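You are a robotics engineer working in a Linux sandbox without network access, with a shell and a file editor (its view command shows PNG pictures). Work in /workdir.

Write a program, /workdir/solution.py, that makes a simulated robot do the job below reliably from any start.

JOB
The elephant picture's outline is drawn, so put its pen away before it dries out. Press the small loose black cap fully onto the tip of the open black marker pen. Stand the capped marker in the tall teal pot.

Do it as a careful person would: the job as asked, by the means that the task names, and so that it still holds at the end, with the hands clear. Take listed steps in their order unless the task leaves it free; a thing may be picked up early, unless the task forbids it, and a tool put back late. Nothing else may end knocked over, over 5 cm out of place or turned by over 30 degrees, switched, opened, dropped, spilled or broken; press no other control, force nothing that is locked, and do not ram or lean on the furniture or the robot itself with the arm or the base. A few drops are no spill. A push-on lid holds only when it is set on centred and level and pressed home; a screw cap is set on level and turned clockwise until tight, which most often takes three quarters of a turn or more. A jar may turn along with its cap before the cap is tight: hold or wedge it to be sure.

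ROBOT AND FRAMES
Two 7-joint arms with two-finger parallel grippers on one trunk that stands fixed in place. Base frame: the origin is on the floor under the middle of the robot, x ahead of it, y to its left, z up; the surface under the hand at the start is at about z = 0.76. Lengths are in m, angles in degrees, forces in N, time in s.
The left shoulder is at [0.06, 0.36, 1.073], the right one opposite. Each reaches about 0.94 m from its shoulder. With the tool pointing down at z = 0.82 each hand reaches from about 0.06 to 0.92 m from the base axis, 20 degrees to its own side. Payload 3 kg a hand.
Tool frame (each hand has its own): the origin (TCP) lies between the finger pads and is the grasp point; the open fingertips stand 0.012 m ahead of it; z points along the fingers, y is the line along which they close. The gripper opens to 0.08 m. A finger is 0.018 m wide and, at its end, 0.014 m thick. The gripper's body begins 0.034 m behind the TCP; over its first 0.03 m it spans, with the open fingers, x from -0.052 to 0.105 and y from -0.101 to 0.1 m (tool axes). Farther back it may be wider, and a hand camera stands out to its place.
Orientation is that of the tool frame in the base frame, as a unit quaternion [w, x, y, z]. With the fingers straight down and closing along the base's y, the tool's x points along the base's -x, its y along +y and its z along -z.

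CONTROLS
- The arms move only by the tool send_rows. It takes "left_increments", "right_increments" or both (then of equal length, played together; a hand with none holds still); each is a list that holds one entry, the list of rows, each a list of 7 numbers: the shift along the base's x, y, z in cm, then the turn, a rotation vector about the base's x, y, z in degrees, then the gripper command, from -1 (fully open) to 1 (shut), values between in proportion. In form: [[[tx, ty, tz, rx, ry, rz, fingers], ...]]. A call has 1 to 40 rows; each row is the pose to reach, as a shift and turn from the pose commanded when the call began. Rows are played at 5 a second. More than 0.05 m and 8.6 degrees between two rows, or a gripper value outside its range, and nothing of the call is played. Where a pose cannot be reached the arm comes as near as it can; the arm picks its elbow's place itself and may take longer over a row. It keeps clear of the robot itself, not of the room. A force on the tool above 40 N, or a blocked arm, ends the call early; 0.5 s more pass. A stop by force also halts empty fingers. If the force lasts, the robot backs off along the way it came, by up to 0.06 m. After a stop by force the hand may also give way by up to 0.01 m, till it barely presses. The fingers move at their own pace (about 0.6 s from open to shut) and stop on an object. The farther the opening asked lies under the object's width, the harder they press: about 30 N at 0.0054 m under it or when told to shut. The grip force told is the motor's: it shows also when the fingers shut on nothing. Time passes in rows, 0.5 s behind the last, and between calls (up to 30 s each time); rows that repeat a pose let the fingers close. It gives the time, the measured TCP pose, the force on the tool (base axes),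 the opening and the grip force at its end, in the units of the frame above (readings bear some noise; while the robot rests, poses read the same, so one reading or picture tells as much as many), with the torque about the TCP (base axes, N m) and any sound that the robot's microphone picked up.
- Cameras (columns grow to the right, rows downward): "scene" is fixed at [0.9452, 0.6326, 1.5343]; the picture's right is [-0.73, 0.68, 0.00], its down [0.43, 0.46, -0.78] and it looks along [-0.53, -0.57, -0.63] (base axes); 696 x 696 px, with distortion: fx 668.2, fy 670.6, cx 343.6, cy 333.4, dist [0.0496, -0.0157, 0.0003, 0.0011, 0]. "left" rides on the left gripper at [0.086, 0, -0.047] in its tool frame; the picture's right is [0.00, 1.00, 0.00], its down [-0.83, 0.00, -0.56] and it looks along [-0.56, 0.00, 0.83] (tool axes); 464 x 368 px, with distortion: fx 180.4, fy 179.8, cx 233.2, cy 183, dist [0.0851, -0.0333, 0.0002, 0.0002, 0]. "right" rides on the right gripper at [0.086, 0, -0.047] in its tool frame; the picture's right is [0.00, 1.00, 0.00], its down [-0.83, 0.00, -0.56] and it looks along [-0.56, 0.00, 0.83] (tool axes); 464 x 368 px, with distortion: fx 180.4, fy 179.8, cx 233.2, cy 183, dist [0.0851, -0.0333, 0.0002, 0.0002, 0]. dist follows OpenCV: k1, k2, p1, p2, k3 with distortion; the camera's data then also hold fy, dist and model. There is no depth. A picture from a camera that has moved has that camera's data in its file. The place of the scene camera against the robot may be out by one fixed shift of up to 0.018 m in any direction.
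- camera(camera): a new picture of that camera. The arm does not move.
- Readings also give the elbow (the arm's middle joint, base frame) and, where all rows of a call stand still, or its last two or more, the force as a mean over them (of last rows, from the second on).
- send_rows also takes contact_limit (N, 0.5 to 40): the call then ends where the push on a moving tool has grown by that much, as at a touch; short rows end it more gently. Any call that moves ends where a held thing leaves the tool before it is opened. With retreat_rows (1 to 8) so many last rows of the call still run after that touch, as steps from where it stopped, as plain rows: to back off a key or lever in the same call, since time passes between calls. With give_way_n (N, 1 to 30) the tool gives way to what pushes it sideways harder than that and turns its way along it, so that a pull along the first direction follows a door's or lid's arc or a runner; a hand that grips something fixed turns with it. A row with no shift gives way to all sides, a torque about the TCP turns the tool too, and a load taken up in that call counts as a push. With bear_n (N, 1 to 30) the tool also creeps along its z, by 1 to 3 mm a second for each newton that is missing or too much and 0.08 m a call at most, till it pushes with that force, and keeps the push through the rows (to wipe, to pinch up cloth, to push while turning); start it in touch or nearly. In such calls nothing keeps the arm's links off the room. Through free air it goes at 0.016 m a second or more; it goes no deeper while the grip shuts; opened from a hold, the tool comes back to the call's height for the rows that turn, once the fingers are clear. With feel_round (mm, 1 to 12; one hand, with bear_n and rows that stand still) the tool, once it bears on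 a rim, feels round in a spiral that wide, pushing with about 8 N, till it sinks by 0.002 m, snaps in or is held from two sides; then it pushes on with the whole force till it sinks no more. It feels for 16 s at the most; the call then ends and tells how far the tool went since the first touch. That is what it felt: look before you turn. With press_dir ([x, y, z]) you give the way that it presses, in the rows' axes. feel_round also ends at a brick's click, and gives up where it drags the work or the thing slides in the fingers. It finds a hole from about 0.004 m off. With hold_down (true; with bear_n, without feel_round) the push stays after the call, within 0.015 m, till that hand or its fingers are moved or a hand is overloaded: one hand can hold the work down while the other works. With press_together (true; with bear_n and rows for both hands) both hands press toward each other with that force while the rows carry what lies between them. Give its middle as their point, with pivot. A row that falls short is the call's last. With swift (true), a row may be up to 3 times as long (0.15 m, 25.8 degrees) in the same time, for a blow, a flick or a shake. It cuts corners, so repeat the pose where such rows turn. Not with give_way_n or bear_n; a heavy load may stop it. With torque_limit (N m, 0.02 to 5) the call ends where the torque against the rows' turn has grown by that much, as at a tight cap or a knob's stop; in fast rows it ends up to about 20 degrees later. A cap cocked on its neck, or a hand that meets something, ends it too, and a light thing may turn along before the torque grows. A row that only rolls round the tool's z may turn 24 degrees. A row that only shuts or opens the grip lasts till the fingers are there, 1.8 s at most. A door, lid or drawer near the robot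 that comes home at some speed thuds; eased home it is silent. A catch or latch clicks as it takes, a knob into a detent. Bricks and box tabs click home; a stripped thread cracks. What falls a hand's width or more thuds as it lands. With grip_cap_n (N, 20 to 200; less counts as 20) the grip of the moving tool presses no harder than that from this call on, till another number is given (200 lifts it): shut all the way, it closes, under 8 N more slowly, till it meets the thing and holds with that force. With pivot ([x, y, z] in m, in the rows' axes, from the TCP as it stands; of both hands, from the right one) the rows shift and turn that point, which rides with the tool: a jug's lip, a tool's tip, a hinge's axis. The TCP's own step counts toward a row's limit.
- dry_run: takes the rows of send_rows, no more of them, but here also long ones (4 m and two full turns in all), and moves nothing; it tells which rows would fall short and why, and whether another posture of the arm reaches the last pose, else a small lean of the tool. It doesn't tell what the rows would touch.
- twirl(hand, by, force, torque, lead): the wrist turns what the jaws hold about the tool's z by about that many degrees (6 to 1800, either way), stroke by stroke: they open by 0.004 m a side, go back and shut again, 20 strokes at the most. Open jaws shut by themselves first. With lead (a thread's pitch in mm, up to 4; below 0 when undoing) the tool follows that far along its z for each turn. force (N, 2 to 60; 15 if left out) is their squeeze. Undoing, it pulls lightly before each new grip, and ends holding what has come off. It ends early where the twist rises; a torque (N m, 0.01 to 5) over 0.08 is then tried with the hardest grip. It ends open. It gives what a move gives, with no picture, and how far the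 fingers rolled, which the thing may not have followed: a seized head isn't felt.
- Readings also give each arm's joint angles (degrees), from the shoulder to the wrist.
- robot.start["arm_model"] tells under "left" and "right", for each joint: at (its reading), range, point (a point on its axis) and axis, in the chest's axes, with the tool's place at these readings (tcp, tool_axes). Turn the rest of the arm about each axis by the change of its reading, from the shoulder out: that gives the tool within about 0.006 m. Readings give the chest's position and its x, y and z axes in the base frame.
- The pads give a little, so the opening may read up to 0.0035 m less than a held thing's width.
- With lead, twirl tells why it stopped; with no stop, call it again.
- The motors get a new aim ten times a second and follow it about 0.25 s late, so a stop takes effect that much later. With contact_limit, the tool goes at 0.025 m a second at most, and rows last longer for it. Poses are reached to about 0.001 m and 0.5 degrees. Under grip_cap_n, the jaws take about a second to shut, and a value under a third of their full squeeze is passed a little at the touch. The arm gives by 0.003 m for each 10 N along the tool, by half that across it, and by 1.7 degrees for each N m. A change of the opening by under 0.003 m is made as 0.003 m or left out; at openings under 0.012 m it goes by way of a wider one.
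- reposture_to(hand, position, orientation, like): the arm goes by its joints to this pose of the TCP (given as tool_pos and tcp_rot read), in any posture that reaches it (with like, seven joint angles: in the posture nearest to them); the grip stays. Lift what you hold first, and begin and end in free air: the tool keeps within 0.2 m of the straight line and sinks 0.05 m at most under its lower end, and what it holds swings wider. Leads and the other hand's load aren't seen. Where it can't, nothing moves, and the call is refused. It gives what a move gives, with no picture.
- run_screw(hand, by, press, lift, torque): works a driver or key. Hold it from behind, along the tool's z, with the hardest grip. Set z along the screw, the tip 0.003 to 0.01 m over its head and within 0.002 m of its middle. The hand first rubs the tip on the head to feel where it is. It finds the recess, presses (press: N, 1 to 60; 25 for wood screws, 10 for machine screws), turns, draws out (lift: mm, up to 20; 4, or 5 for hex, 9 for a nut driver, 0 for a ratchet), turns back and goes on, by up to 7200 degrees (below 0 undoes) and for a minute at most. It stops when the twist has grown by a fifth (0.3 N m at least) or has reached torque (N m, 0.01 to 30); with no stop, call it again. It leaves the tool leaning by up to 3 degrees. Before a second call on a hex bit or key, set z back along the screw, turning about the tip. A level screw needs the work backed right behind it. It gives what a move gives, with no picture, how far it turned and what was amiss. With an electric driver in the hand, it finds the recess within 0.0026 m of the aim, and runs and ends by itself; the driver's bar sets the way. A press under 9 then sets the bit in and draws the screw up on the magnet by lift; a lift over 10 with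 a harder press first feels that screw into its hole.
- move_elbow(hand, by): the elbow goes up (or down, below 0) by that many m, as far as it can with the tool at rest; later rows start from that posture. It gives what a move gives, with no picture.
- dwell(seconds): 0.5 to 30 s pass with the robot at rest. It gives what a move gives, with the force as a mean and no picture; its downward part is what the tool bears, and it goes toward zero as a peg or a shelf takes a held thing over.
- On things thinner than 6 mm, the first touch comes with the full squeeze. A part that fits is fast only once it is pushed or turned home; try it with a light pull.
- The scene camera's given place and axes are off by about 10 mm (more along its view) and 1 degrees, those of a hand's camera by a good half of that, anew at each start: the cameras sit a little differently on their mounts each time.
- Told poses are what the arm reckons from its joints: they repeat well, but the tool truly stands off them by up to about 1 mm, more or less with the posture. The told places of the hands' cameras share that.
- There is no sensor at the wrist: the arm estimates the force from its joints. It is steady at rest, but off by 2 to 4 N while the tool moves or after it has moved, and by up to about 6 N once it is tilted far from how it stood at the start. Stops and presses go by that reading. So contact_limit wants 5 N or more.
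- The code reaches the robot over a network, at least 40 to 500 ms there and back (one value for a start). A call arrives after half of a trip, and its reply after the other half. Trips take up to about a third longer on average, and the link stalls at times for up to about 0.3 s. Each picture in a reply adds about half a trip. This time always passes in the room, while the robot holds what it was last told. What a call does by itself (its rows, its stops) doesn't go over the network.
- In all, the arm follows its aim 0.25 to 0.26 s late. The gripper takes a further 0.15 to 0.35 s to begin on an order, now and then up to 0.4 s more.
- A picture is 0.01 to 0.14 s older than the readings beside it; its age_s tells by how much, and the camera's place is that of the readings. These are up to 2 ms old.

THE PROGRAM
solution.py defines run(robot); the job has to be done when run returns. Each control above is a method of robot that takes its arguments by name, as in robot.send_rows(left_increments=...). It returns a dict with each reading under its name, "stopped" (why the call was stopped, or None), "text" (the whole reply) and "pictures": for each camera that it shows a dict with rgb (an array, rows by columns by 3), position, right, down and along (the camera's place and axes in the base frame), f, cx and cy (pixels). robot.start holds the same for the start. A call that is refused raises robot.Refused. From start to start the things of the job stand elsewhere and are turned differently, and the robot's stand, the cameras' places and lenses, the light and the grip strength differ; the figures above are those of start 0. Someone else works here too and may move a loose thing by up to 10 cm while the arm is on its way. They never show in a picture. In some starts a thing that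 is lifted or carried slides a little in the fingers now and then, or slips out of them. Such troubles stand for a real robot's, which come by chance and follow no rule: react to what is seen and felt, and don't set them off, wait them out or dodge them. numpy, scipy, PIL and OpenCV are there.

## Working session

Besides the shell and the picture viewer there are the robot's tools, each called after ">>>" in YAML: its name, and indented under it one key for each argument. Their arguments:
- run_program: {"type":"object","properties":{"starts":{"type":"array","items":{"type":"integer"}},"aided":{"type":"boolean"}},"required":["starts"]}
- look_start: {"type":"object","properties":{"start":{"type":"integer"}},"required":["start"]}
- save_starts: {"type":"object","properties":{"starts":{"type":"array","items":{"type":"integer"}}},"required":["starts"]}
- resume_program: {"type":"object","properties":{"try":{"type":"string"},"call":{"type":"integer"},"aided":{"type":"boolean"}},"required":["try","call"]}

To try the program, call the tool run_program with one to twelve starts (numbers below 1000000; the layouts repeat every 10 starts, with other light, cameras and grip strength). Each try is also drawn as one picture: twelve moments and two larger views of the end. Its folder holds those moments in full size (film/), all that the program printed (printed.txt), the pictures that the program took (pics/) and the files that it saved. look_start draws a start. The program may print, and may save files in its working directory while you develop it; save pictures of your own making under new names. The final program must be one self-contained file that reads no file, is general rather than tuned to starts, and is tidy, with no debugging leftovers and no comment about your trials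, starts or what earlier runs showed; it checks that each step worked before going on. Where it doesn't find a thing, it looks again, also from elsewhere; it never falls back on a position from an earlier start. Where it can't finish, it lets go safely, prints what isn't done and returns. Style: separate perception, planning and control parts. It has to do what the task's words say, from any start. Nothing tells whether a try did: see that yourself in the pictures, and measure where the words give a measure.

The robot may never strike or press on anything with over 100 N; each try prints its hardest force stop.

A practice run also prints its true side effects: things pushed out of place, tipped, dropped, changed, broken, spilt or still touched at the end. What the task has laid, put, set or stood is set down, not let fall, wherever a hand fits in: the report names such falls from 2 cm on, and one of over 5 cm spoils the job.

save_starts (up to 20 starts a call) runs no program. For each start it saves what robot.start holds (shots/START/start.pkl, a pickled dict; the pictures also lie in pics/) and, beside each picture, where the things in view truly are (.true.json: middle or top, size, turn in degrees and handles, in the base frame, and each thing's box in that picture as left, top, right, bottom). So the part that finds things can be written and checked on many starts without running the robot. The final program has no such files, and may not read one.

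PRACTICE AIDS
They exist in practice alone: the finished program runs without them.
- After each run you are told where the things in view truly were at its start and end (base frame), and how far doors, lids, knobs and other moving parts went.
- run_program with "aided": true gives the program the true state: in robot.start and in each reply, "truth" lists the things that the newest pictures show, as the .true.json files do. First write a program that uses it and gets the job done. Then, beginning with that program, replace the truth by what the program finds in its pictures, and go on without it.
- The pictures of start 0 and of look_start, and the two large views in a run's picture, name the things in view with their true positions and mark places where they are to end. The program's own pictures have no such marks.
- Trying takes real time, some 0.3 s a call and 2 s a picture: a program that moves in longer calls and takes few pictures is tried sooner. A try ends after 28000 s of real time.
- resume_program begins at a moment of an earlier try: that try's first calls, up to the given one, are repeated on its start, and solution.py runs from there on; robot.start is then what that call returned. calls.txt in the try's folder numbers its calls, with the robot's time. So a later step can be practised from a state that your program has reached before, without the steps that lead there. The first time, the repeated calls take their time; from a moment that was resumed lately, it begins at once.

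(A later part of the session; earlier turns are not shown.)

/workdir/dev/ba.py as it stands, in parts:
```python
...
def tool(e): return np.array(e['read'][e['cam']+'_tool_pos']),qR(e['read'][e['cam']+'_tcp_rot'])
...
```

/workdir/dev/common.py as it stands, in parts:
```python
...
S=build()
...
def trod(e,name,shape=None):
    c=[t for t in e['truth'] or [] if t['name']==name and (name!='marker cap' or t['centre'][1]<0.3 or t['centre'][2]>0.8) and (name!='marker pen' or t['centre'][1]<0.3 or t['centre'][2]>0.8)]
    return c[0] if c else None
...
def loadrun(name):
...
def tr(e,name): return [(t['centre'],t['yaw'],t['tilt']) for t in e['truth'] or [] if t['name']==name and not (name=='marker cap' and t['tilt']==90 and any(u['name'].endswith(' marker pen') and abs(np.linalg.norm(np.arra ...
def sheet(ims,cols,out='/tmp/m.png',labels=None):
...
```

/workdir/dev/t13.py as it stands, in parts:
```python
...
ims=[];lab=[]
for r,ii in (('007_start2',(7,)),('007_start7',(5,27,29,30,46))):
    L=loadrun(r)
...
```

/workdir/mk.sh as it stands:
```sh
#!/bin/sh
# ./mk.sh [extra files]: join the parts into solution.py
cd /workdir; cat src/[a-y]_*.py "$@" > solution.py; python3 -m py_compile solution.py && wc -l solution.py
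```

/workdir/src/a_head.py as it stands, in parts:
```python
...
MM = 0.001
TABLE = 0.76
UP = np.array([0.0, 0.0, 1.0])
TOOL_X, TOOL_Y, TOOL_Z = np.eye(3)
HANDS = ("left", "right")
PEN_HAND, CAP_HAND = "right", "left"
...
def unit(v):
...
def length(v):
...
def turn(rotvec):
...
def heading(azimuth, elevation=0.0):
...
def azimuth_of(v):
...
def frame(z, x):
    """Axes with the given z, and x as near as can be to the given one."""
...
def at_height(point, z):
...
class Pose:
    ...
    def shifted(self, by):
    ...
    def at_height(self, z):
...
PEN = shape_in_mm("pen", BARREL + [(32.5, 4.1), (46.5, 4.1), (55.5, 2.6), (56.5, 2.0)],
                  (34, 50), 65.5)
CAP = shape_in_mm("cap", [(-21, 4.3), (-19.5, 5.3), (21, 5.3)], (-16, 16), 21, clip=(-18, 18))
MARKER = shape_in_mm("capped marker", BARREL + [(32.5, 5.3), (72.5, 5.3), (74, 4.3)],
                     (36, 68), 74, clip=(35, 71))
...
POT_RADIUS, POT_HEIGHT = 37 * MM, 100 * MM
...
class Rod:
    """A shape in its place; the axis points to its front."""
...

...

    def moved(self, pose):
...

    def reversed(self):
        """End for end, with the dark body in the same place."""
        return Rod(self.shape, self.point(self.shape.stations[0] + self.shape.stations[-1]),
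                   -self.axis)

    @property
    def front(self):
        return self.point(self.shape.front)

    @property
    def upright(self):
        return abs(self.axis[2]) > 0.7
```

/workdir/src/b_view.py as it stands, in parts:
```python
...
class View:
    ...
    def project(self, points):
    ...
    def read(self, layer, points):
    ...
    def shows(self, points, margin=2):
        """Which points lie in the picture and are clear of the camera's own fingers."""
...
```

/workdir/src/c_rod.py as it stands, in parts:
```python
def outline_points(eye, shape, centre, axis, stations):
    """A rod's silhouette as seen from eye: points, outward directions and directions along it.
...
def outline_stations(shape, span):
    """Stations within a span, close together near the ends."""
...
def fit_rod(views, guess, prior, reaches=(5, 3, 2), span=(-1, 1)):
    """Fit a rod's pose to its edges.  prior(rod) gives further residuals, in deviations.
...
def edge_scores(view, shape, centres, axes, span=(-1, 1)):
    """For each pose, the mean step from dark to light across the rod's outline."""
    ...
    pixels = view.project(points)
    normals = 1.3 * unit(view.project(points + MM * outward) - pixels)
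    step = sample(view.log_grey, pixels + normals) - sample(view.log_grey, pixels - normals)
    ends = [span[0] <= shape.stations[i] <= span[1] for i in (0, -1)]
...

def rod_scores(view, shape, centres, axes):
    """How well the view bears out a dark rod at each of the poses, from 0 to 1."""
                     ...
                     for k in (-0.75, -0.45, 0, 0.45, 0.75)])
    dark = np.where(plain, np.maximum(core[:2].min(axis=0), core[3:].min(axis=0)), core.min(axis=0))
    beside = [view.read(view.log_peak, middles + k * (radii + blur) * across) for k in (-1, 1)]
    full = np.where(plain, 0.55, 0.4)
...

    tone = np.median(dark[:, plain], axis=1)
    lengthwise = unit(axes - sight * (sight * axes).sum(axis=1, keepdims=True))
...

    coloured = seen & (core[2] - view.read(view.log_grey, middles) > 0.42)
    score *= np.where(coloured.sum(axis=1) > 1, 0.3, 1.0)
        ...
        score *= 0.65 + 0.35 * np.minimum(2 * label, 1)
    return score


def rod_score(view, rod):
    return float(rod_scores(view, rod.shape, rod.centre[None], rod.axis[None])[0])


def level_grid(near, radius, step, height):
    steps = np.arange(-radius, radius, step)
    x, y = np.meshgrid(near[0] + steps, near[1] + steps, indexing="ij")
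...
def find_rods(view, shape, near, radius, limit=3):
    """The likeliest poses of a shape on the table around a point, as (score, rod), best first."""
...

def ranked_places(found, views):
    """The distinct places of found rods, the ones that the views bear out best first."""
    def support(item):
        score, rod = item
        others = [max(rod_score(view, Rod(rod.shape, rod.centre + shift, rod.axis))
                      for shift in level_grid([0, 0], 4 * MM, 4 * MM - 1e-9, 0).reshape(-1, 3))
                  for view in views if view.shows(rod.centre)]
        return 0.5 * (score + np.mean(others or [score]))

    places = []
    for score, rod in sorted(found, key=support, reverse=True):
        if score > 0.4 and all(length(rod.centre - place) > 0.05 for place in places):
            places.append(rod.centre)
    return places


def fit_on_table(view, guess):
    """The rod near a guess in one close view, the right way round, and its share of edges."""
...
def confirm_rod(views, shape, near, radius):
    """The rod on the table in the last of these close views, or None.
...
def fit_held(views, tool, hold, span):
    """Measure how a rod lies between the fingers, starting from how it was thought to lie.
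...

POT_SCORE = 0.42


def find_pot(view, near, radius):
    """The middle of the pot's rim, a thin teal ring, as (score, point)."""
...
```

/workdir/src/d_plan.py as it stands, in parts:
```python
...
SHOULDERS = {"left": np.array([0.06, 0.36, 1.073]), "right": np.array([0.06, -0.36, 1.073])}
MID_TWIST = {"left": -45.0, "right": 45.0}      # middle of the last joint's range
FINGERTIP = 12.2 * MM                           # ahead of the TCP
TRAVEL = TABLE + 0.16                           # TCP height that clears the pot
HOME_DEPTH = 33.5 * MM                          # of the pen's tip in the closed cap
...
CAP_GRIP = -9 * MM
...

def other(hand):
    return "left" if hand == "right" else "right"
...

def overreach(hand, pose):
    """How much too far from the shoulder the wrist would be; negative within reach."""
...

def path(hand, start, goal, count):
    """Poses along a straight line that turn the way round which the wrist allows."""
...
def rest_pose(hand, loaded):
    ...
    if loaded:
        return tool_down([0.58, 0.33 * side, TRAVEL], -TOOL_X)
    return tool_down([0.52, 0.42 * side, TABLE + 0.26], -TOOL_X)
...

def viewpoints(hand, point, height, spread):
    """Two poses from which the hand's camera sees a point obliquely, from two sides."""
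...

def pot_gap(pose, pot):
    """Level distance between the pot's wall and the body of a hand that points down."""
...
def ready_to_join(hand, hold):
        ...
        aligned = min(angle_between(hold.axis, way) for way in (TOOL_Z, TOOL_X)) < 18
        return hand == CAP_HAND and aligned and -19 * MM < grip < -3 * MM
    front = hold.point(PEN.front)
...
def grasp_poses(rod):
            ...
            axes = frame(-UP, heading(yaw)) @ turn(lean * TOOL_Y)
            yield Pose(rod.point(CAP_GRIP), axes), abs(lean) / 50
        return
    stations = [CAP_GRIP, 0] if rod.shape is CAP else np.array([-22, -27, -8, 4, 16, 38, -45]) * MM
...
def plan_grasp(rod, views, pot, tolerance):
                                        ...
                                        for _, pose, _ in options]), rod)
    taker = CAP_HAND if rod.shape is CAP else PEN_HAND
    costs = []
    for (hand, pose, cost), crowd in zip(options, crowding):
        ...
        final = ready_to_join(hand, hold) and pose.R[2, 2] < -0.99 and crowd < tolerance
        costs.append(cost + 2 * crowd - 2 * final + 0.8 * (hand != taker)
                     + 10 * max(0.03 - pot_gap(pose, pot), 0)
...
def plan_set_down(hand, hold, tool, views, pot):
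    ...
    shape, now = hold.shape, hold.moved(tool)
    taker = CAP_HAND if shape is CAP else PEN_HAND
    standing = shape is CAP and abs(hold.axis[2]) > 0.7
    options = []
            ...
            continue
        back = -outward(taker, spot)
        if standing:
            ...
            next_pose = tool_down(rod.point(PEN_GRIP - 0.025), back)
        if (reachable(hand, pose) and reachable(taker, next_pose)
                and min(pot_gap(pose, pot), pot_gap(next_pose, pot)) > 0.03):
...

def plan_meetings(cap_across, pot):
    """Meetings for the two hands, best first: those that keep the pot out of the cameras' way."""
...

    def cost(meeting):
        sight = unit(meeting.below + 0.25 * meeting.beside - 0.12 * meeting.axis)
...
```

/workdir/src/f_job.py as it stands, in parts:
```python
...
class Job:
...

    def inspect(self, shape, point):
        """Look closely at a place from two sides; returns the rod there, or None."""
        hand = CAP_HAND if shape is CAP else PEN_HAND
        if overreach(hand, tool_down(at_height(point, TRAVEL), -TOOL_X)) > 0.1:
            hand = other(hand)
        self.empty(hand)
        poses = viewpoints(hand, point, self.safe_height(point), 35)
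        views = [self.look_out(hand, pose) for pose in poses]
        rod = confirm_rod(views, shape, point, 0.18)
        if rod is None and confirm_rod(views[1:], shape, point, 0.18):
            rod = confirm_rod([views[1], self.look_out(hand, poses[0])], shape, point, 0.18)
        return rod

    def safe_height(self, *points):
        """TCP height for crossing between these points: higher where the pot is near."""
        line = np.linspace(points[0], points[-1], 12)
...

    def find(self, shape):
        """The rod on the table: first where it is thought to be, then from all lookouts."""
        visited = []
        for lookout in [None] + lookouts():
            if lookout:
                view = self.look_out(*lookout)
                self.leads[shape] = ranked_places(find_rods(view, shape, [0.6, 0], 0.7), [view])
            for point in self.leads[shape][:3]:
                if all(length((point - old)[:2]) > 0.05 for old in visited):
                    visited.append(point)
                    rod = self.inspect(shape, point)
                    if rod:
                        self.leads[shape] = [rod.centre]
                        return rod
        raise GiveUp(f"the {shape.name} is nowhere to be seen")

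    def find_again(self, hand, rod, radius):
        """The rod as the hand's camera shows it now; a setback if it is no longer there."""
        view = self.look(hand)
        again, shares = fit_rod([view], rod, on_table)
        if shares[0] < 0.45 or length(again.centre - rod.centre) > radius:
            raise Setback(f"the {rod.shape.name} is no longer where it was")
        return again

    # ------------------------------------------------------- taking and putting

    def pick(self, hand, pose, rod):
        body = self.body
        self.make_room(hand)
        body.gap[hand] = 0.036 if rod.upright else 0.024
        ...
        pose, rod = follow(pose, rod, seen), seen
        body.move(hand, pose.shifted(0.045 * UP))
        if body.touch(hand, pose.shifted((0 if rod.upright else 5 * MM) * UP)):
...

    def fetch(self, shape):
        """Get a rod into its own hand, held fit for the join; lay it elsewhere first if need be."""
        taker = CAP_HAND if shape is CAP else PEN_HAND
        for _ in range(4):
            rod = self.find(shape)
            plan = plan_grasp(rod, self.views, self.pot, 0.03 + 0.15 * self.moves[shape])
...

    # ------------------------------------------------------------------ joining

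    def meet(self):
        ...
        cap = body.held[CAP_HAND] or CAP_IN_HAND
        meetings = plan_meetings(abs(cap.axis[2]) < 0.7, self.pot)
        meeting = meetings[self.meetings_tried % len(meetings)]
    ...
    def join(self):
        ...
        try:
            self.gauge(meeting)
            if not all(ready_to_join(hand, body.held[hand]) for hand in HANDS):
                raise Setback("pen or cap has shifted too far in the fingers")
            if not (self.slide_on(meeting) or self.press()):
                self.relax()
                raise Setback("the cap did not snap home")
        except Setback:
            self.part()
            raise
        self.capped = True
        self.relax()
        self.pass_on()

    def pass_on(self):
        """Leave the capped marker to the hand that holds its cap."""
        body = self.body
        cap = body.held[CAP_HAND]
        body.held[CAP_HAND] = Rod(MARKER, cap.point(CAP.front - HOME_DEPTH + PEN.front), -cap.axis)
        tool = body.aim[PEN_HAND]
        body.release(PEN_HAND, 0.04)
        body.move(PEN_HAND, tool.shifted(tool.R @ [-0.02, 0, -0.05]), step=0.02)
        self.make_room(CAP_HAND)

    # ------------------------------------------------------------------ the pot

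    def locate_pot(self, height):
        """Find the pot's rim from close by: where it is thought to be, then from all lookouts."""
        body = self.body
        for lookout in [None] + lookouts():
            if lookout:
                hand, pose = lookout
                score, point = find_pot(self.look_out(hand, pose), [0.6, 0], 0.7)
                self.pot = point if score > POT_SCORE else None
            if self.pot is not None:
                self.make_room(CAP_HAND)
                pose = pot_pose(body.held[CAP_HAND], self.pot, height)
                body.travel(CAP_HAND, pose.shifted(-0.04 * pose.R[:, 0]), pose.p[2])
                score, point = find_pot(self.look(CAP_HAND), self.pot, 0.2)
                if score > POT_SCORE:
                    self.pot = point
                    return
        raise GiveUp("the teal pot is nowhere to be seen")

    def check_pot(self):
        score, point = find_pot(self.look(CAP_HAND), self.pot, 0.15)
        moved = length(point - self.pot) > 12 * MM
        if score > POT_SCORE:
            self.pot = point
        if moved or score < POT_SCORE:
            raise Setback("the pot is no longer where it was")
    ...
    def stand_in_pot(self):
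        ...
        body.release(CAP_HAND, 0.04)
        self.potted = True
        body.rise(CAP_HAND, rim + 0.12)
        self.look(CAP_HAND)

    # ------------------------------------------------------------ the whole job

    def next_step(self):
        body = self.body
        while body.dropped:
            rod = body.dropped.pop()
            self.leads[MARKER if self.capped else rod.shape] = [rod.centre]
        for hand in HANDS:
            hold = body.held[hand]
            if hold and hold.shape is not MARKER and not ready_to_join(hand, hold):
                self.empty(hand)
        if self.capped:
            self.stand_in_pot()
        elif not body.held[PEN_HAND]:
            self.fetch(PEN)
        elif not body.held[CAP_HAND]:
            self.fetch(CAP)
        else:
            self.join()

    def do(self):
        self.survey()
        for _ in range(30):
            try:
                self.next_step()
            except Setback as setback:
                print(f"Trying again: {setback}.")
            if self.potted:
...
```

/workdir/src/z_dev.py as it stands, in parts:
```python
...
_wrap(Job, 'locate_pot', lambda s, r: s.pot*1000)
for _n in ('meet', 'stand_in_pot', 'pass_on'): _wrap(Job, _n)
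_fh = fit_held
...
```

View /tmp/m.png

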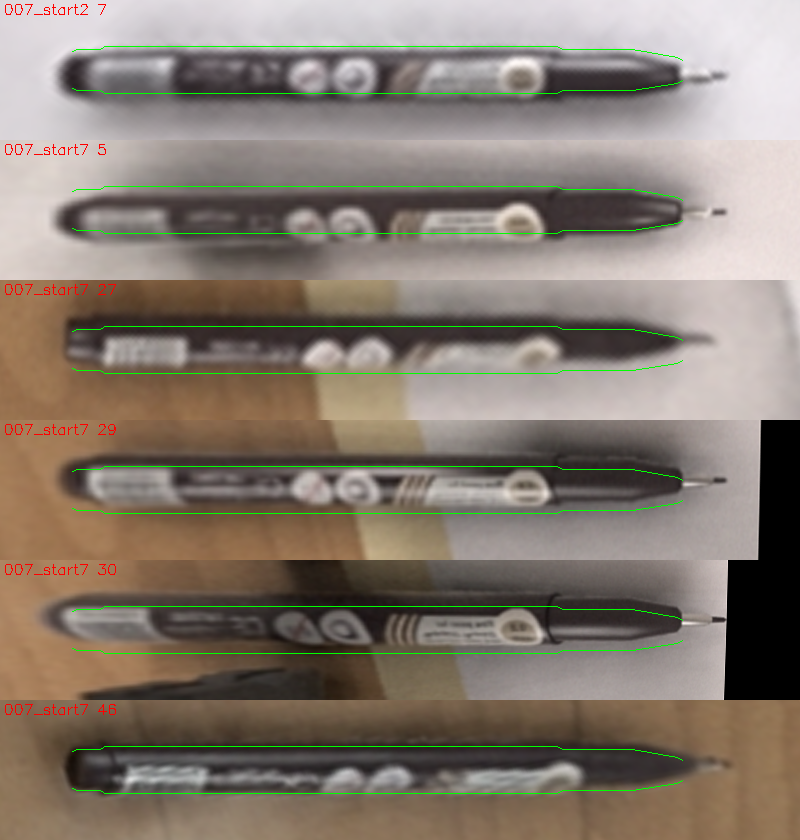

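```bash
cd /workdir/dev && cat > t14.py <<'E'
from common import *
import inspect,re
src=open('/workdir/src/c_rod.py').read()
f=src[src.index('def rod_scores'):src.index('def rod_score(')]
f=f.replace("    tone = np","    print('flanks',flanks,'dark',dark,'beside',beside[0],beside[1],sep='\\n')\n    tone = np").replace("    coloured =","    print('ends',ends,score)\n    coloured =").replace("    return score","    print(coloured,score)\n    return score")
d=dict(S.__dict__); exec(f,d)
for r,ii in (('007_start2',(7,)),('007_start7',(46,))):
    L=loadrun(r)
    for i in ii:
        e=L[i]; v=e['view']; t=tr(e,'marker pen')[0]
        T=S.Rod(S.PEN,np.array(t[0]),S.heading(t[1]+90))
        d['rod_scores'](v,S.PEN,T.centre[None],T.axis[None])
E
python3 t14.py
```

```text
flanks
[[0.82 0.85 1.   1.   1.   0.24 0.23 0.58 0.19 0.24 0.17 0.05 0.14 1.  ]]
dark
[[4.83 4.69 4.18 4.29 4.22 4.96 4.98 4.77 4.98 4.93 5.01 5.07 5.02 4.31]]
beside
[[5.46 5.37 5.38 5.39 5.41 5.4  5.39 5.37 5.39 5.37 5.39 5.4  5.43 5.44]]
[[5.09 4.97 4.92 4.92 4.94 4.91 4.93 4.89 4.87 4.87 4.89 4.85 4.93 5.05]]
ends [array([0.77], dtype=float32), array([0.94], dtype=float32)] [0.14]
[[False False False False False False False False False False False False False False]] [0.11]
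flanks
[[0.97 0.77 0.82 0.75 0.83 1.   0.79 0.82 0.9  0.91 1.   0.   0.83 1.  ]]
dark
[[4.05 4.25 4.23 4.24 4.25 4.13 4.26 4.16 4.13 4.19 4.11 4.85 4.28 4.15]]
beside
[[4.43 4.46 4.49 4.43 4.52 4.55 4.5  4.41 4.45 4.52 4.55 4.38 4.67 4.85]]
[[4.9  4.85 4.93 5.01 4.98 4.93 4.87 4.9  4.87 4.87 4.91 4.89 4.92 4.98]]
ends [array([0.3], dtype=float32), array([0.58], dtype=float32)] [0.27]
[[False False False False False False False False False False False False False False]] [0.27]
```

```bash
cd /workdir && python3 - <<'E'
import re
def sub(f,a,b):
    s=open(f).read(); assert s.count(a)==1,(f,a,s.count(a)); open(f,'w').write(s.replace(a,b))
f='src/c_rod.py'
sub(f,'''    normals = 1.3 * unit(view.project(points + MM * outward) - pixels)
''','''    normals = view.project(points + MM * outward) - pixels
    normals = unit(normals) * np.maximum(np.linalg.norm(normals, axis=-1, keepdims=True), 1.3)
''')
sub(f,'''def rod_score(view, rod):
    return float(rod_scores(view, rod.shape, rod.centre[None], rod.axis[None])[0])
''','''def rod_score(view, rod):
    """The best score within a few millimetres of a pose."""
    axes = frame(rod.axis, np.cross(rod.axis, rod.centre - view.camera.p))
    shifts = np.array(list(product((-2, -1, 0, 1, 2), [0], (-5, -2.5, 0, 2.5, 5)))) * MM @ axes.T
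    return float(rod_scores(view, rod.shape, rod.centre + shifts, rod.axis + 0 * shifts).max())
''')
sub(f,'''    dark = np.where(plain, np.maximum(core[:2].min(axis=0), core[3:].min(axis=0)), core.min(axis=0))
''','''    darkest, both_sides = core.min(axis=0), np.maximum(core[:2].min(axis=0), core[3:].min(axis=0))
    dark = np.where(plain, np.minimum(both_sides, darkest + 0.4), darkest)
''')
sub(f,'''        others = [max(rod_score(view, Rod(rod.shape, rod.centre + shift, rod.axis))
                      for shift in level_grid([0, 0], 4 * MM, 4 * MM - 1e-9, 0).reshape(-1, 3))
                  for view in views if view.shows(rod.centre)]
''','''        others = [rod_score(view, rod) for view in views if view.shows(rod.centre)]
''')
E
cd dev; cat t3.py; python3 t10.py 007_start0 007_start2 007_start7
```

```text
from common import *
def truthrod(e,shape,capxy):
    if shape is S.PEN:
        t=trod(e,'marker pen')
        return t and S.Rod(shape,np.array(t['centre']),S.heading(t['yaw']+90))
    return S.Rod(shape,np.array([*capxy,0.781]),-S.UP)
import collections; A=collections.defaultdict(list)
for s in range(12):
    L,c,st=load005(s,('survey',)); P=np.array(trod(L[1],'marker pen')['centre']); C=(P+[-0.173,0.039,0])[:2]
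    t=[trod(e,'brush pot') for e in L if e['truth']]; PT=np.array([x for x in t if x][0]['centre'])
    for e in [dict(view=S.View(st['pictures']['scene'],S.told_pose(st['pictures']['scene'])),tag='scene',cam='scene',truth=None),dict(view=c['right'].first,tag='start',cam='right',truth=L[1]['truth'])]+L:
        if e['tag'] in('scene','start','survey','pothover','inpot','end'):
            t=time.time(); sc,p=S.find_pot(e['view'],[0.6,0],0.6); A['pot',e['tag'],e['cam']].append((round(sc,2),int(np.linalg.norm(p[:2]-PT[:2])*1000)))
        for shape in (S.PEN,S.CAP):
            if e['tag'] in('start','survey') or e['tag']==shape.name+'hover':
                F=S.find_rods(e['view'],shape,[0.6,0],0.6)
                T=truthrod(e,shape,C) or truthrod(L[1],shape,C)
                good=lambda r:np.linalg.norm(r.centre-T.centre)<0.02 and r.axis@T.axis>0.9
                ok=[sc for sc,r in F if good(r)]; no=[sc for sc,r in F if np.linalg.norm(r.centre-T.centre)>0.04]; fl=[sc for sc,r in F if np.linalg.norm(r.centre-T.centre)<=0.04 and not good(r)]
                A[shape.name,e['tag'],e['cam']].append('%d/%d/%d'%(100*max(ok+[0]),100*max(fl+[0]),100*max(no+[0])))
    for shape in (S.PEN,S.CAP):
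        E=[e for e in L if e['tag']==shape.name+'hover']; T=truthrod(E[1],shape,C); t=time.time(); r=S.confirm_rod([e['view'] for e in E],shape,T.centre,0.17)
        A['confirm',shape.name].append(r and (np.round((r.centre-T.centre)*1000).astype(int).tolist(),round(S.angle_between(r.axis,T.axis)),round(time.time()-t,1)))
for k,v in A.items(): print(k,*v)
5_0 h:1,0/0.78/0.65 h:1,0/0.82/0.45 d:2,1/0.78/0.41 r:1,0/0.84/0.39
5_1 h:1,0/0.79/0.80 h:1,0/0.73/0.64 d:1,0/0.87/0.44 r:1,0/0.89/0.35
5_2 h:0,0/0.85/0.80 h:1,0/0.84/0.66 d:0,0/0.88/0.33 r:0,0/0.89/0.26
5_3 h:0,0/0.76/0.92 h:0,0/0.82/0.68 d:1,0/0.92/0.36 r:1,0/0.84/0.38
5_4 h:1,0/0.79/0.76 h:1,0/0.83/0.34 d:1,0/0.88/0.00 r:None/0.86/0.00
5_5 h:1,0/0.81/1.07 h:1,0/0.82/0.61 d:2,0/0.83/0.30 r:1,0/0.84/0.00
5_6 h:1,0/0.82/0.75 h:0,0/0.84/0.56 d:1,0/0.94/0.21 r:0,0/0.61/0.00
5_7 h:1,0/0.82/0.77 h:1,0/0.87/0.71 d:2,0/0.94/0.17 r:1,0/0.90/0.00
5_8 h:0,1/0.79/0.71 h:0,0/0.83/0.35 d:0,0/0.71/0.39 r:0,0/0.82/0.48
5_9 h:0,0/0.84/0.81 h:0,0/0.82/0.25 d:1,0/0.82/0.00 r:None/0.86/0.00
5_10 h:0,0/0.80/0.94 h:0,0/0.88/0.38 d:1,0/0.83/0.35 r:0,0/0.89/0.29
5_11 h:1,0/0.71/1.11 h:0,0/0.76/0.71 d:0,0/0.84/0.27 r:0,0/0.81/0.00
007_start0 3:1,0/0.75/0.78 4:1,0/0.85/0.60 5:0,0/0.79/0.75
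007_start2 3:1,0/0.79/0.75 4:0,0/0.82/0.67 5:1,0/0.87/0.33 6:0,0/0.81/0.37 7:1,0/0.90/0.49 8:0,0/0.96/0.27 9:1,0/0.85/0.91 10:None/0.90/0.80
007_start7 3:2,0/0.86/0.97 4:1,0/0.88/0.54 5:1,0/0.86/0.29 6:2,0/0.91/0.14 7:2,0/0.82/0.76 8:0,0/0.90/0.36 9:1,0/0.85/1.33 10:2,0/0.86/1.25 27:4,3/0.63/0.08 28:2,0/0.64/1.18 29:2,0/0.72/0.38 30:None/0.54/-0.55 46:7,0/0.79/0.25
```

```bash
cd /workdir/dev && cat > t15.py <<'E'
from common import *
ims=[];lab=[]
for r,ii in (('007_start2',(11,12,13,14)),('007_start7',(11,12,13,14,15,16,17,18))):
    L=loadrun(r)
    for i in ii:
        e=L[i]; v=e['view']; t=tr(e,'marker cap')[0]
        T=S.Rod(S.CAP,np.array(t[0]),-S.UP)
        f,sh=S.fit_on_table(v,T)
        print(r,i,(f.centre-T.centre)*1000,round(sh,2),round(S.rod_score(v,f),2),'clip az',round(S.azimuth_of(f.clip)),v.tool.p*1000)
        im=e['pic']['rgb'].copy(); c=v.project(T.centre).astype(int)
        k=4; big=cv2.resize(im,None,fx=k,fy=k,interpolation=cv2.INTER_CUBIC)
        pts=S.outline_points(v.camera.p,S.CAP,f.centre,f.axis,S.outline_stations(S.CAP,(-1,1)))[0]
        for p,s in zip(v.project(pts),v.shows(pts)): cv2.circle(big,tuple((p*k+1.5).astype(int).tolist()),1,(0,255,0) if s else (255,0,0),-1)
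        big=cv2.copyMakeBorder(big,160,160,160,160,0); ims.append(big[c[1]*k:c[1]*k+320,c[0]*k:c[0]*k+320]); lab.append(f'{r} {i}')
sheet(ims,4,labels=lab)
E
python3 t15.py
```

```text
007_start2 11 [-1.36 -1.07 -0.22] 0.95 1.0 clip az -89 [594.65 -39.74 879.79]
007_start2 12 [ 0.17  0.85 -0.09] 1.0 1.0 clip az -160 [612.1  -16.41 880.39]
007_start2 13 [-0.51  0.07 -0.03] 0.95 1.0 clip az -149 [620.12 -39.36 844.31]
007_start2 14 [-0.26 -0.31 -0.74] 0.95 0.97 clip az -149 [619.24 -38.46 789.13]
007_start7 11 [ 0.24 -1.45 -0.38] 0.93 0.97 clip az -90 [595.1  -37.02 880.53]
007_start7 12 [-0.97 -1.    0.01] 0.93 1.0 clip az -159 [611.32 -13.56 880.47]
007_start7 13 [-0.79 -0.39  0.26] 0.93 1.0 clip az -162 [618.63 -38.93 847.21]
007_start7 14 [-0.86 -0.79 -0.68] 0.95 1.0 clip az -162 [618.94 -39.03 791.8 ]
007_start7 15 [ 0.38 -1.64 -0.34] 0.93 1.0 clip az -89 [593.4  -39.45 880.21]
007_start7 16 [-1.05 -0.97 -0.14] 0.93 1.0 clip az -158 [609.73 -15.46 880.35]
007_start7 17 [-1.09 -0.49 -0.11] 0.93 1.0 clip az -162 [618.06 -39.48 846.18]
007_start7 18 [-0.65 -0.49 -0.49] 0.95 1.0 clip az -162 [618.69 -38.57 791.48]
```

View /tmp/m.png

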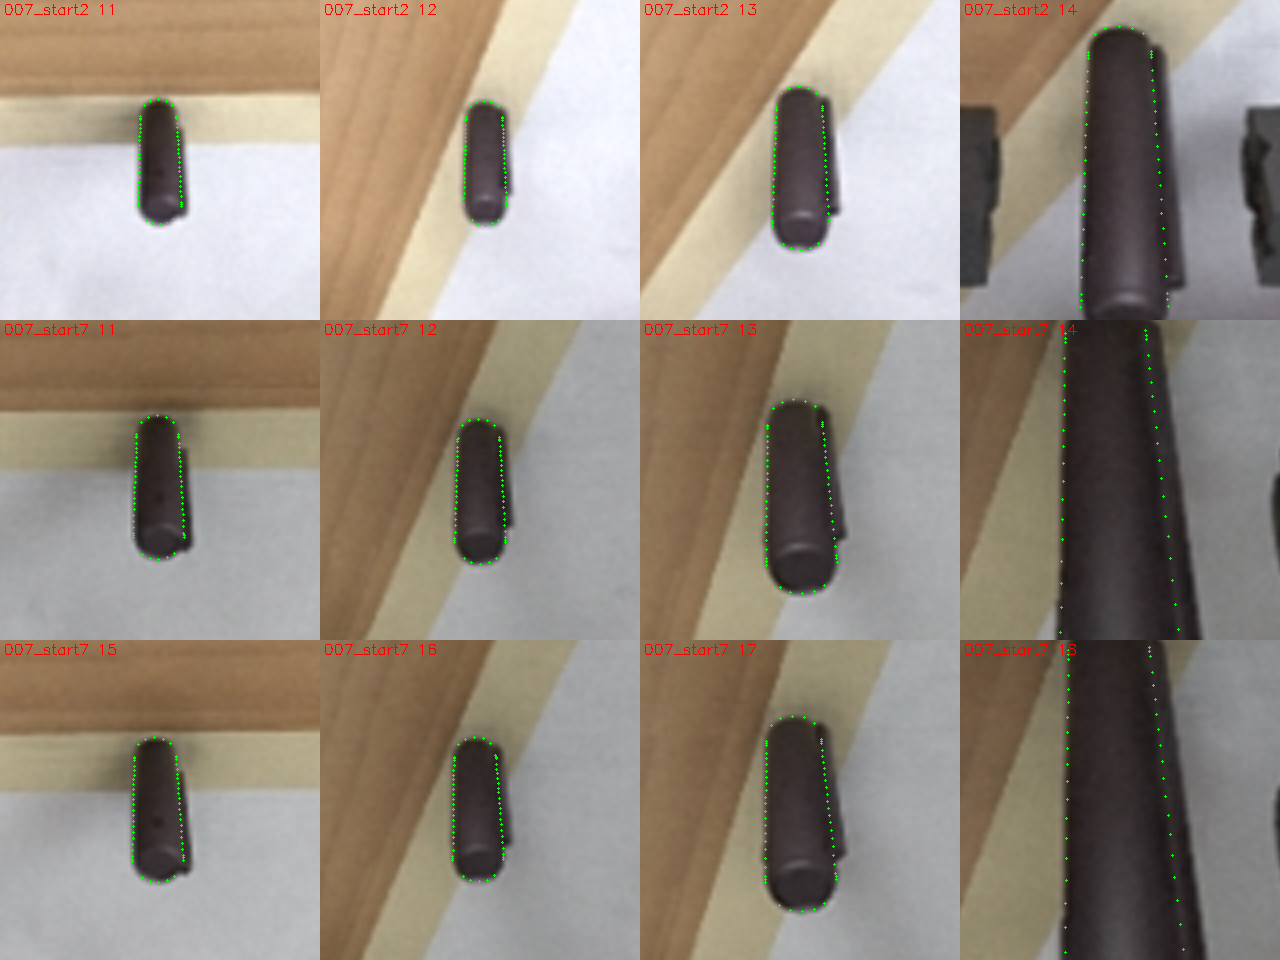

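```bash
cd /workdir && python3 - <<'E'
def sub(f,a,b):
    s=open(f).read(); assert s.count(a)==1,(f,a,s.count(a)); open(f,'w').write(s.replace(a,b))
def between(f,a,b,new):
    s=open(f).read(); i=s.index(a); j=s.index(b,i); open(f,'w').write(s[:i]+new+s[j:])
f='src/d_plan.py'
between(f,'def overreach','def path(','''def stretch(hand, pose):
    """Distance from the shoulder to the wrist."""
    z = pose.R[:, 2]
    flange = pose.p - 0.21 * z - SHOULDERS[hand]
    along = flange @ z
    return np.hypot(along, length(flange - along * z) - 0.088)


def reachable(hand, pose):
    near_trunk = pose.p[0] < 0.25
    twisted = abs(twist_of(hand, pose) - MID_TWIST[hand]) > 152
    return STRETCH[0] < stretch(hand, pose) < STRETCH[1] and not near_trunk and not twisted


''')
sub(f,'''FINGERTIP = ''','''STRETCH = (0.24, 0.712)                         # least and most, from shoulder to wrist
FINGERTIP = ''')
sub(f,'''def other(hand):''','''def taker(shape):
    """The hand that brings a rod to the join."""
    return CAP_HAND if shape is CAP else PEN_HAND


def other(hand):''')
sub(f,'''        return tool_down([0.58, 0.33 * side, TRAVEL], -TOOL_X)''','''        return tool_down([0.54, 0.35 * side, TRAVEL], -TOOL_X)''')
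between(f,'def viewpoints','def pot_gap','''def viewpoints(hand, point, height):
    """Poses from which the hand's camera sees a point obliquely, each from another side."""
    poses = []
    for side in (-35, 35, 0, -80, 80):
        back = turn(side * UP) @ -outward(hand, point)
        pose = tool_down(at_height(point + 0.025 * back, height), back)
        now = stretch(hand, pose)
        shift = np.clip(now, STRETCH[0] + 0.03, STRETCH[1] - 0.012) - now
        pose = pose.shifted(shift * outward(hand, pose.p))
        if abs(shift) < 0.12 and reachable(hand, pose):
            poses.append(pose)
    return poses


''')
sub(f,'''            yield Pose(rod.point(CAP_GRIP), axes), abs(lean) / 50
''','''            on_clip = 0 if rod.clip is None else abs(axes[:, 1] @ rod.clip)
            yield Pose(rod.point(CAP_GRIP), axes), abs(lean) / 50 + 0.3 * on_clip
''')
sub(f,'''    taker = CAP_HAND if rod.shape is CAP else PEN_HAND
    costs = []''','''    costs = []''')
sub(f,'''0.8 * (hand != taker)''','''0.8 * (hand != taker(rod.shape))''')
sub(f,'''    taker = CAP_HAND if shape is CAP else PEN_HAND
''','')
sub(f,'''-outward(taker, spot)''','''-outward(taker(shape), spot)''')
sub(f,'''reachable(taker, next_pose)''','''reachable(taker(shape), next_pose)''')
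between(f,'def plan_meetings','    def cost','''def plan_meetings(pot):
    """Meetings for the two hands, best first: those that keep the pot out of the cameras' way."""
    meetings = [Meeting(np.array([x, y, TABLE + 0.2]), heading(azimuth, 50))
                for azimuth in (135, 115, 155) for x, y in ((0.58, -0.05), (0.60, -0.16), (0.62, 0.04))]

''')
f='src/c_rod.py'
between(f,'def ranked_places','def fit_on_table','''def ranked_places(found, views):
    """The distinct places of found rods that the views bear out, the best first."""
    def support(score, rod):
        others = [rod_score(view, rod) for view in views if view.shows(rod.centre)]
        return 0.5 * (score + np.mean(others or [score]))

    places = []
    for score, place in sorted(((support(*item), item[1].centre) for item in found),
                               key=lambda item: -item[0]):
        if score > 0.45 and all(length(place - better) > 0.05 for better in places):
            places.append(place)
    return places


''')
sub(f,'''POT_SCORE = 0.42
''','''def in_pot_score(view, pot):
    """How clearly the view shows the marker's upper part leaning on the pot's rim, from 0 to 1."""
    best = 0.0
    for rim in heading(np.arange(0, 360, 1.5)) * (POT_RADIUS - 7 * MM) + pot:
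        feet = level_grid(pot, 0.03, 5 * MM, TABLE + 4 * MM).reshape(-1, 3)
        feet = feet[np.linalg.norm((feet - pot)[:, :2], axis=1) < 0.03]
        axes = unit(rim - feet)
        centres = feet - MARKER.stations[0] * axes
        best = max(best, edge_scores(view, MARKER, centres, axes, (20 * MM, 1)).max() / 0.7)
    return best


POT_SCORE = 0.42
''')
f='src/f_job.py'
between(f,'    def inspect','    def safe_height','''    def inspect(self, shape, point):
        """Look closely at a place, from several sides if need be; returns the rod there, or None."""
        height = self.safe_height(point)
        hand = max((taker(shape), other(taker(shape))),
                   key=lambda hand: min(len(viewpoints(hand, point, height)), 3))
        views, glimpsed = [], False
        for pose in viewpoints(hand, point, height):
            views.append(self.look_out(hand, pose))
            rod = confirm_rod(views, shape, point, 0.18)
            glimpsed = glimpsed or any(score > 0.6 for score, _ in find_rods(views[-1], shape, point, 0.1))
            if rod or (len(views) > 1 and not glimpsed):
                return rod
        return None

''')
between(f,'    def find(self','    # ------------------------------------------------------- taking','''    def find(self, shape):
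        """The rod on the table: first where it is thought to be, then from all lookouts."""
        visited = []
        for lookout in [None] + lookouts():
            if lookout:
                view = self.look_out(*lookout)
                self.leads[shape] = ranked_places(find_rods(view, shape, [0.6, 0], 0.7), [view])
            fresh = [point for point in self.leads[shape]
                     if all(length((point - old)[:2]) > 0.05 for old in visited)]
            for point in fresh[:2]:
                visited.append(point)
                rod = self.inspect(shape, point)
                if rod:
                    self.leads[shape] = [rod.centre]
                    return rod
        raise GiveUp(f"the {shape.name} is nowhere to be seen")

    def find_again(self, hand, rod, radius, either_way=False):
        """The rod as the hand's camera shows it now; a setback if it is no longer there."""
        view = self.look(hand)
        if either_way:
            again, share = fit_on_table(view, rod)
        else:
            again, (share,) = fit_rod([view], rod, on_table)
        if share < 0.4 or length(again.middle - rod.middle) > radius:
            raise Setback(f"the {rod.shape.name} is no longer where it was")
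        return again

''')
between(f,'    def pick(self','        body.move(hand, pose.shifted(0.045','''    def hover(self, rod):
        """Plan a grasp and check it from above; returns the hand, its pose and the rod."""
        body = self.body
        for _ in range(2):
            plan = plan_grasp(rod, self.views, self.pot, 0.03 + 0.15 * self.moves[rod.shape])
            if plan is None:
                raise GiveUp(f"the {rod.shape.name} lies where no hand can take it")
            hand, pose = plan
            self.empty(hand)
            self.make_room(hand)
            body.gap[hand] = 0.036 if rod.upright else 0.024
            body.travel(hand, pose.shifted(0.055 * UP), self.safe_height(body.aim[hand].p, pose.p))
            seen = self.find_again(hand, rod, 15 * MM, either_way=True)
            if seen.axis @ rod.axis > 0:
                return hand, follow(pose, rod, seen), seen
            rod = seen
        raise Setback(f"it is not clear which way the {rod.shape.name} points")

    def pick(self, hand, pose, rod):
        body = self.body
''')
between(f,'    def fetch','    # ------------------------------------------------------------------ joining','''    def fetch(self, shape):
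        """Take a rod off the table."""
        self.pick(*self.hover(self.find(shape)))

''')
sub(f,'''plan_meetings(abs(cap.axis[2]) < 0.7, self.pot)''','''plan_meetings(self.pot)''')
between(f,'''        self.capped = True
        self.relax()''','    # ------------------------------------------------------------------ the pot','''        self.capped = True
        pen = body.held[PEN_HAND]
        body.held[PEN_HAND] = Rod(MARKER, pen.centre, pen.axis)
        self.relax()
        if body.held[CAP_HAND].upright:
            self.pass_on()
        else:
            body.release(CAP_HAND, 0.022)
            self.part()

    def hand_over(self):
        """Take the capped marker, which the pen's hand holds, by its cap with the other hand."""
        body = self.body
        body.gap[CAP_HAND] = 0.024
        meeting = self.meet()
        body.move(CAP_HAND, meeting.cap_pose(CAP_IN_HAND, body.load(PEN_HAND), -0.02), step=0.02)
        views = [body.look(hand) for hand in HANDS]
        hold, share = fit_held(views, views[1].tool, body.held[PEN_HAND], (-6 * MM, 1))
        if share < 0.4:
            raise Setback("the cameras do not show the marker clearly")
        body.held[PEN_HAND] = hold
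        if not ready_to_join(PEN_HAND, hold):
            raise Setback("the marker has shifted too far in the fingers")
        marker = body.load(PEN_HAND)
        body.move(CAP_HAND, meeting.cap_pose(CAP_IN_HAND, marker, 0), step=0.01)
        if body.touch(CAP_HAND, meeting.cap_pose(CAP_IN_HAND, marker, HOME_DEPTH)):
            raise Setback("the fingers met the marker's end")
        if not body.grip(CAP_HAND, CAP_IN_HAND, WIDTHS[CAP]):
            body.release(CAP_HAND, 0.024)
            raise Setback("the fingers did not close on the marker's cap")
        self.pass_on()

    def pass_on(self):
        """Leave the capped marker to the hand that holds its cap."""
        body = self.body
        cap = body.held[CAP_HAND]
        body.held[CAP_HAND] = Rod(MARKER, cap.point(CAP.front - HOME_DEPTH + PEN.front), -cap.axis)
        tool = body.aim[PEN_HAND]
        body.release(PEN_HAND, 0.04)
        body.move(PEN_HAND, tool.shifted(tool.R @ [-0.02, 0, -0.05]), step=0.02)
        self.make_room(CAP_HAND)

''')
between(f,'''        try:
            self.gauge(meeting)''','''        self.capped = True''','''        self.gauge(meeting)
        if not all(ready_to_join(hand, body.held[hand]) for hand in HANDS):
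            raise Setback("pen or cap has shifted too far in the fingers")
        if not (self.slide_on(meeting) or self.press()):
            self.relax()
            raise Setback("the cap did not snap home")
''')
between(f,'''        self.potted = True
        body.rise''','    # ------------------------------------------------------------ the whole job','''        body.dropped.append(hold.moved(tool))
        body.rise(CAP_HAND, rim + 0.09)

    def check_marker(self):
        """Look into the pot from two sides; returns whether the marker stands in it."""
        for pose in viewpoints(CAP_HAND, self.pot, TABLE + POT_HEIGHT + 0.09)[:3]:
            view = self.look_out(CAP_HAND, pose)
            score, point = find_pot(view, self.pot, 0.15)
            if score > POT_SCORE and in_pot_score(view, point) > 0.5:
                return True
        return False

''')
between(f,'    def next_step','    def do(self','''    def next_step(self):
        body = self.body
        self.part()
        while body.dropped:
            rod = body.dropped.pop()
            self.leads[MARKER if self.capped else rod.shape] = [rod.centre]
            if self.capped and length((rod.centre - self.pot)[:2]) < 0.1 and self.check_marker():
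                self.potted = True
                return
        if self.capped and body.held[CAP_HAND] and body.held[CAP_HAND].upright:
            self.stand_in_pot()
            return
        for hand in HANDS:
            if body.held[hand] and not ready_to_join(hand, body.held[hand]):
                self.empty(hand)
        if not body.held[PEN_HAND]:
            self.fetch(MARKER if self.capped else PEN)
        elif self.capped:
            self.hand_over()
        elif not body.held[CAP_HAND]:
            self.fetch(CAP)
        else:
            self.join()

''')
sub('src/a_head.py','''    @property
    def front(self):''','''    @property
    def middle(self):
        """Of the dark body."""
        return self.point((self.shape.stations[0] + self.shape.stations[-1]) / 2)

    @property
    def front(self):''')
sub('src/a_head.py','''        return Rod(self.shape, self.point(self.shape.stations[0] + self.shape.stations[-1]),
                   -self.axis)''','''        return Rod(self.shape, 2 * self.middle - self.centre, -self.axis, self.clip)''')
sub('src/d_plan.py',"return hand == CAP_HAND and aligned","return hand == CAP_HAND and aligned")
f='src/z_dev.py'
sub(f,"for _n in ('meet', 'stand_in_pot', 'pass_on'): _wrap(Job, _n)","""for _n in ('meet', 'stand_in_pot', 'pass_on', 'hand_over'): _wrap(Job, _n)
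_wrap(Job, 'hover', lambda s, r: (r[0], _h(r[2]), 'yaw', round(azimuth_of(r[1].R[:, 0]))))
_wrap(Job, 'check_marker', lambda s, r: r)
_ip = in_pot_score
def in_pot_score(view, pot):
    r = _ip(view, pot); _p('   in_pot', round(r, 2)); return r
import os; _p(os.getcwd())""")
E
grep -n overreach src/*.py; ./mk.sh src/z_dev.py
```

```text
1551 solution.py
```

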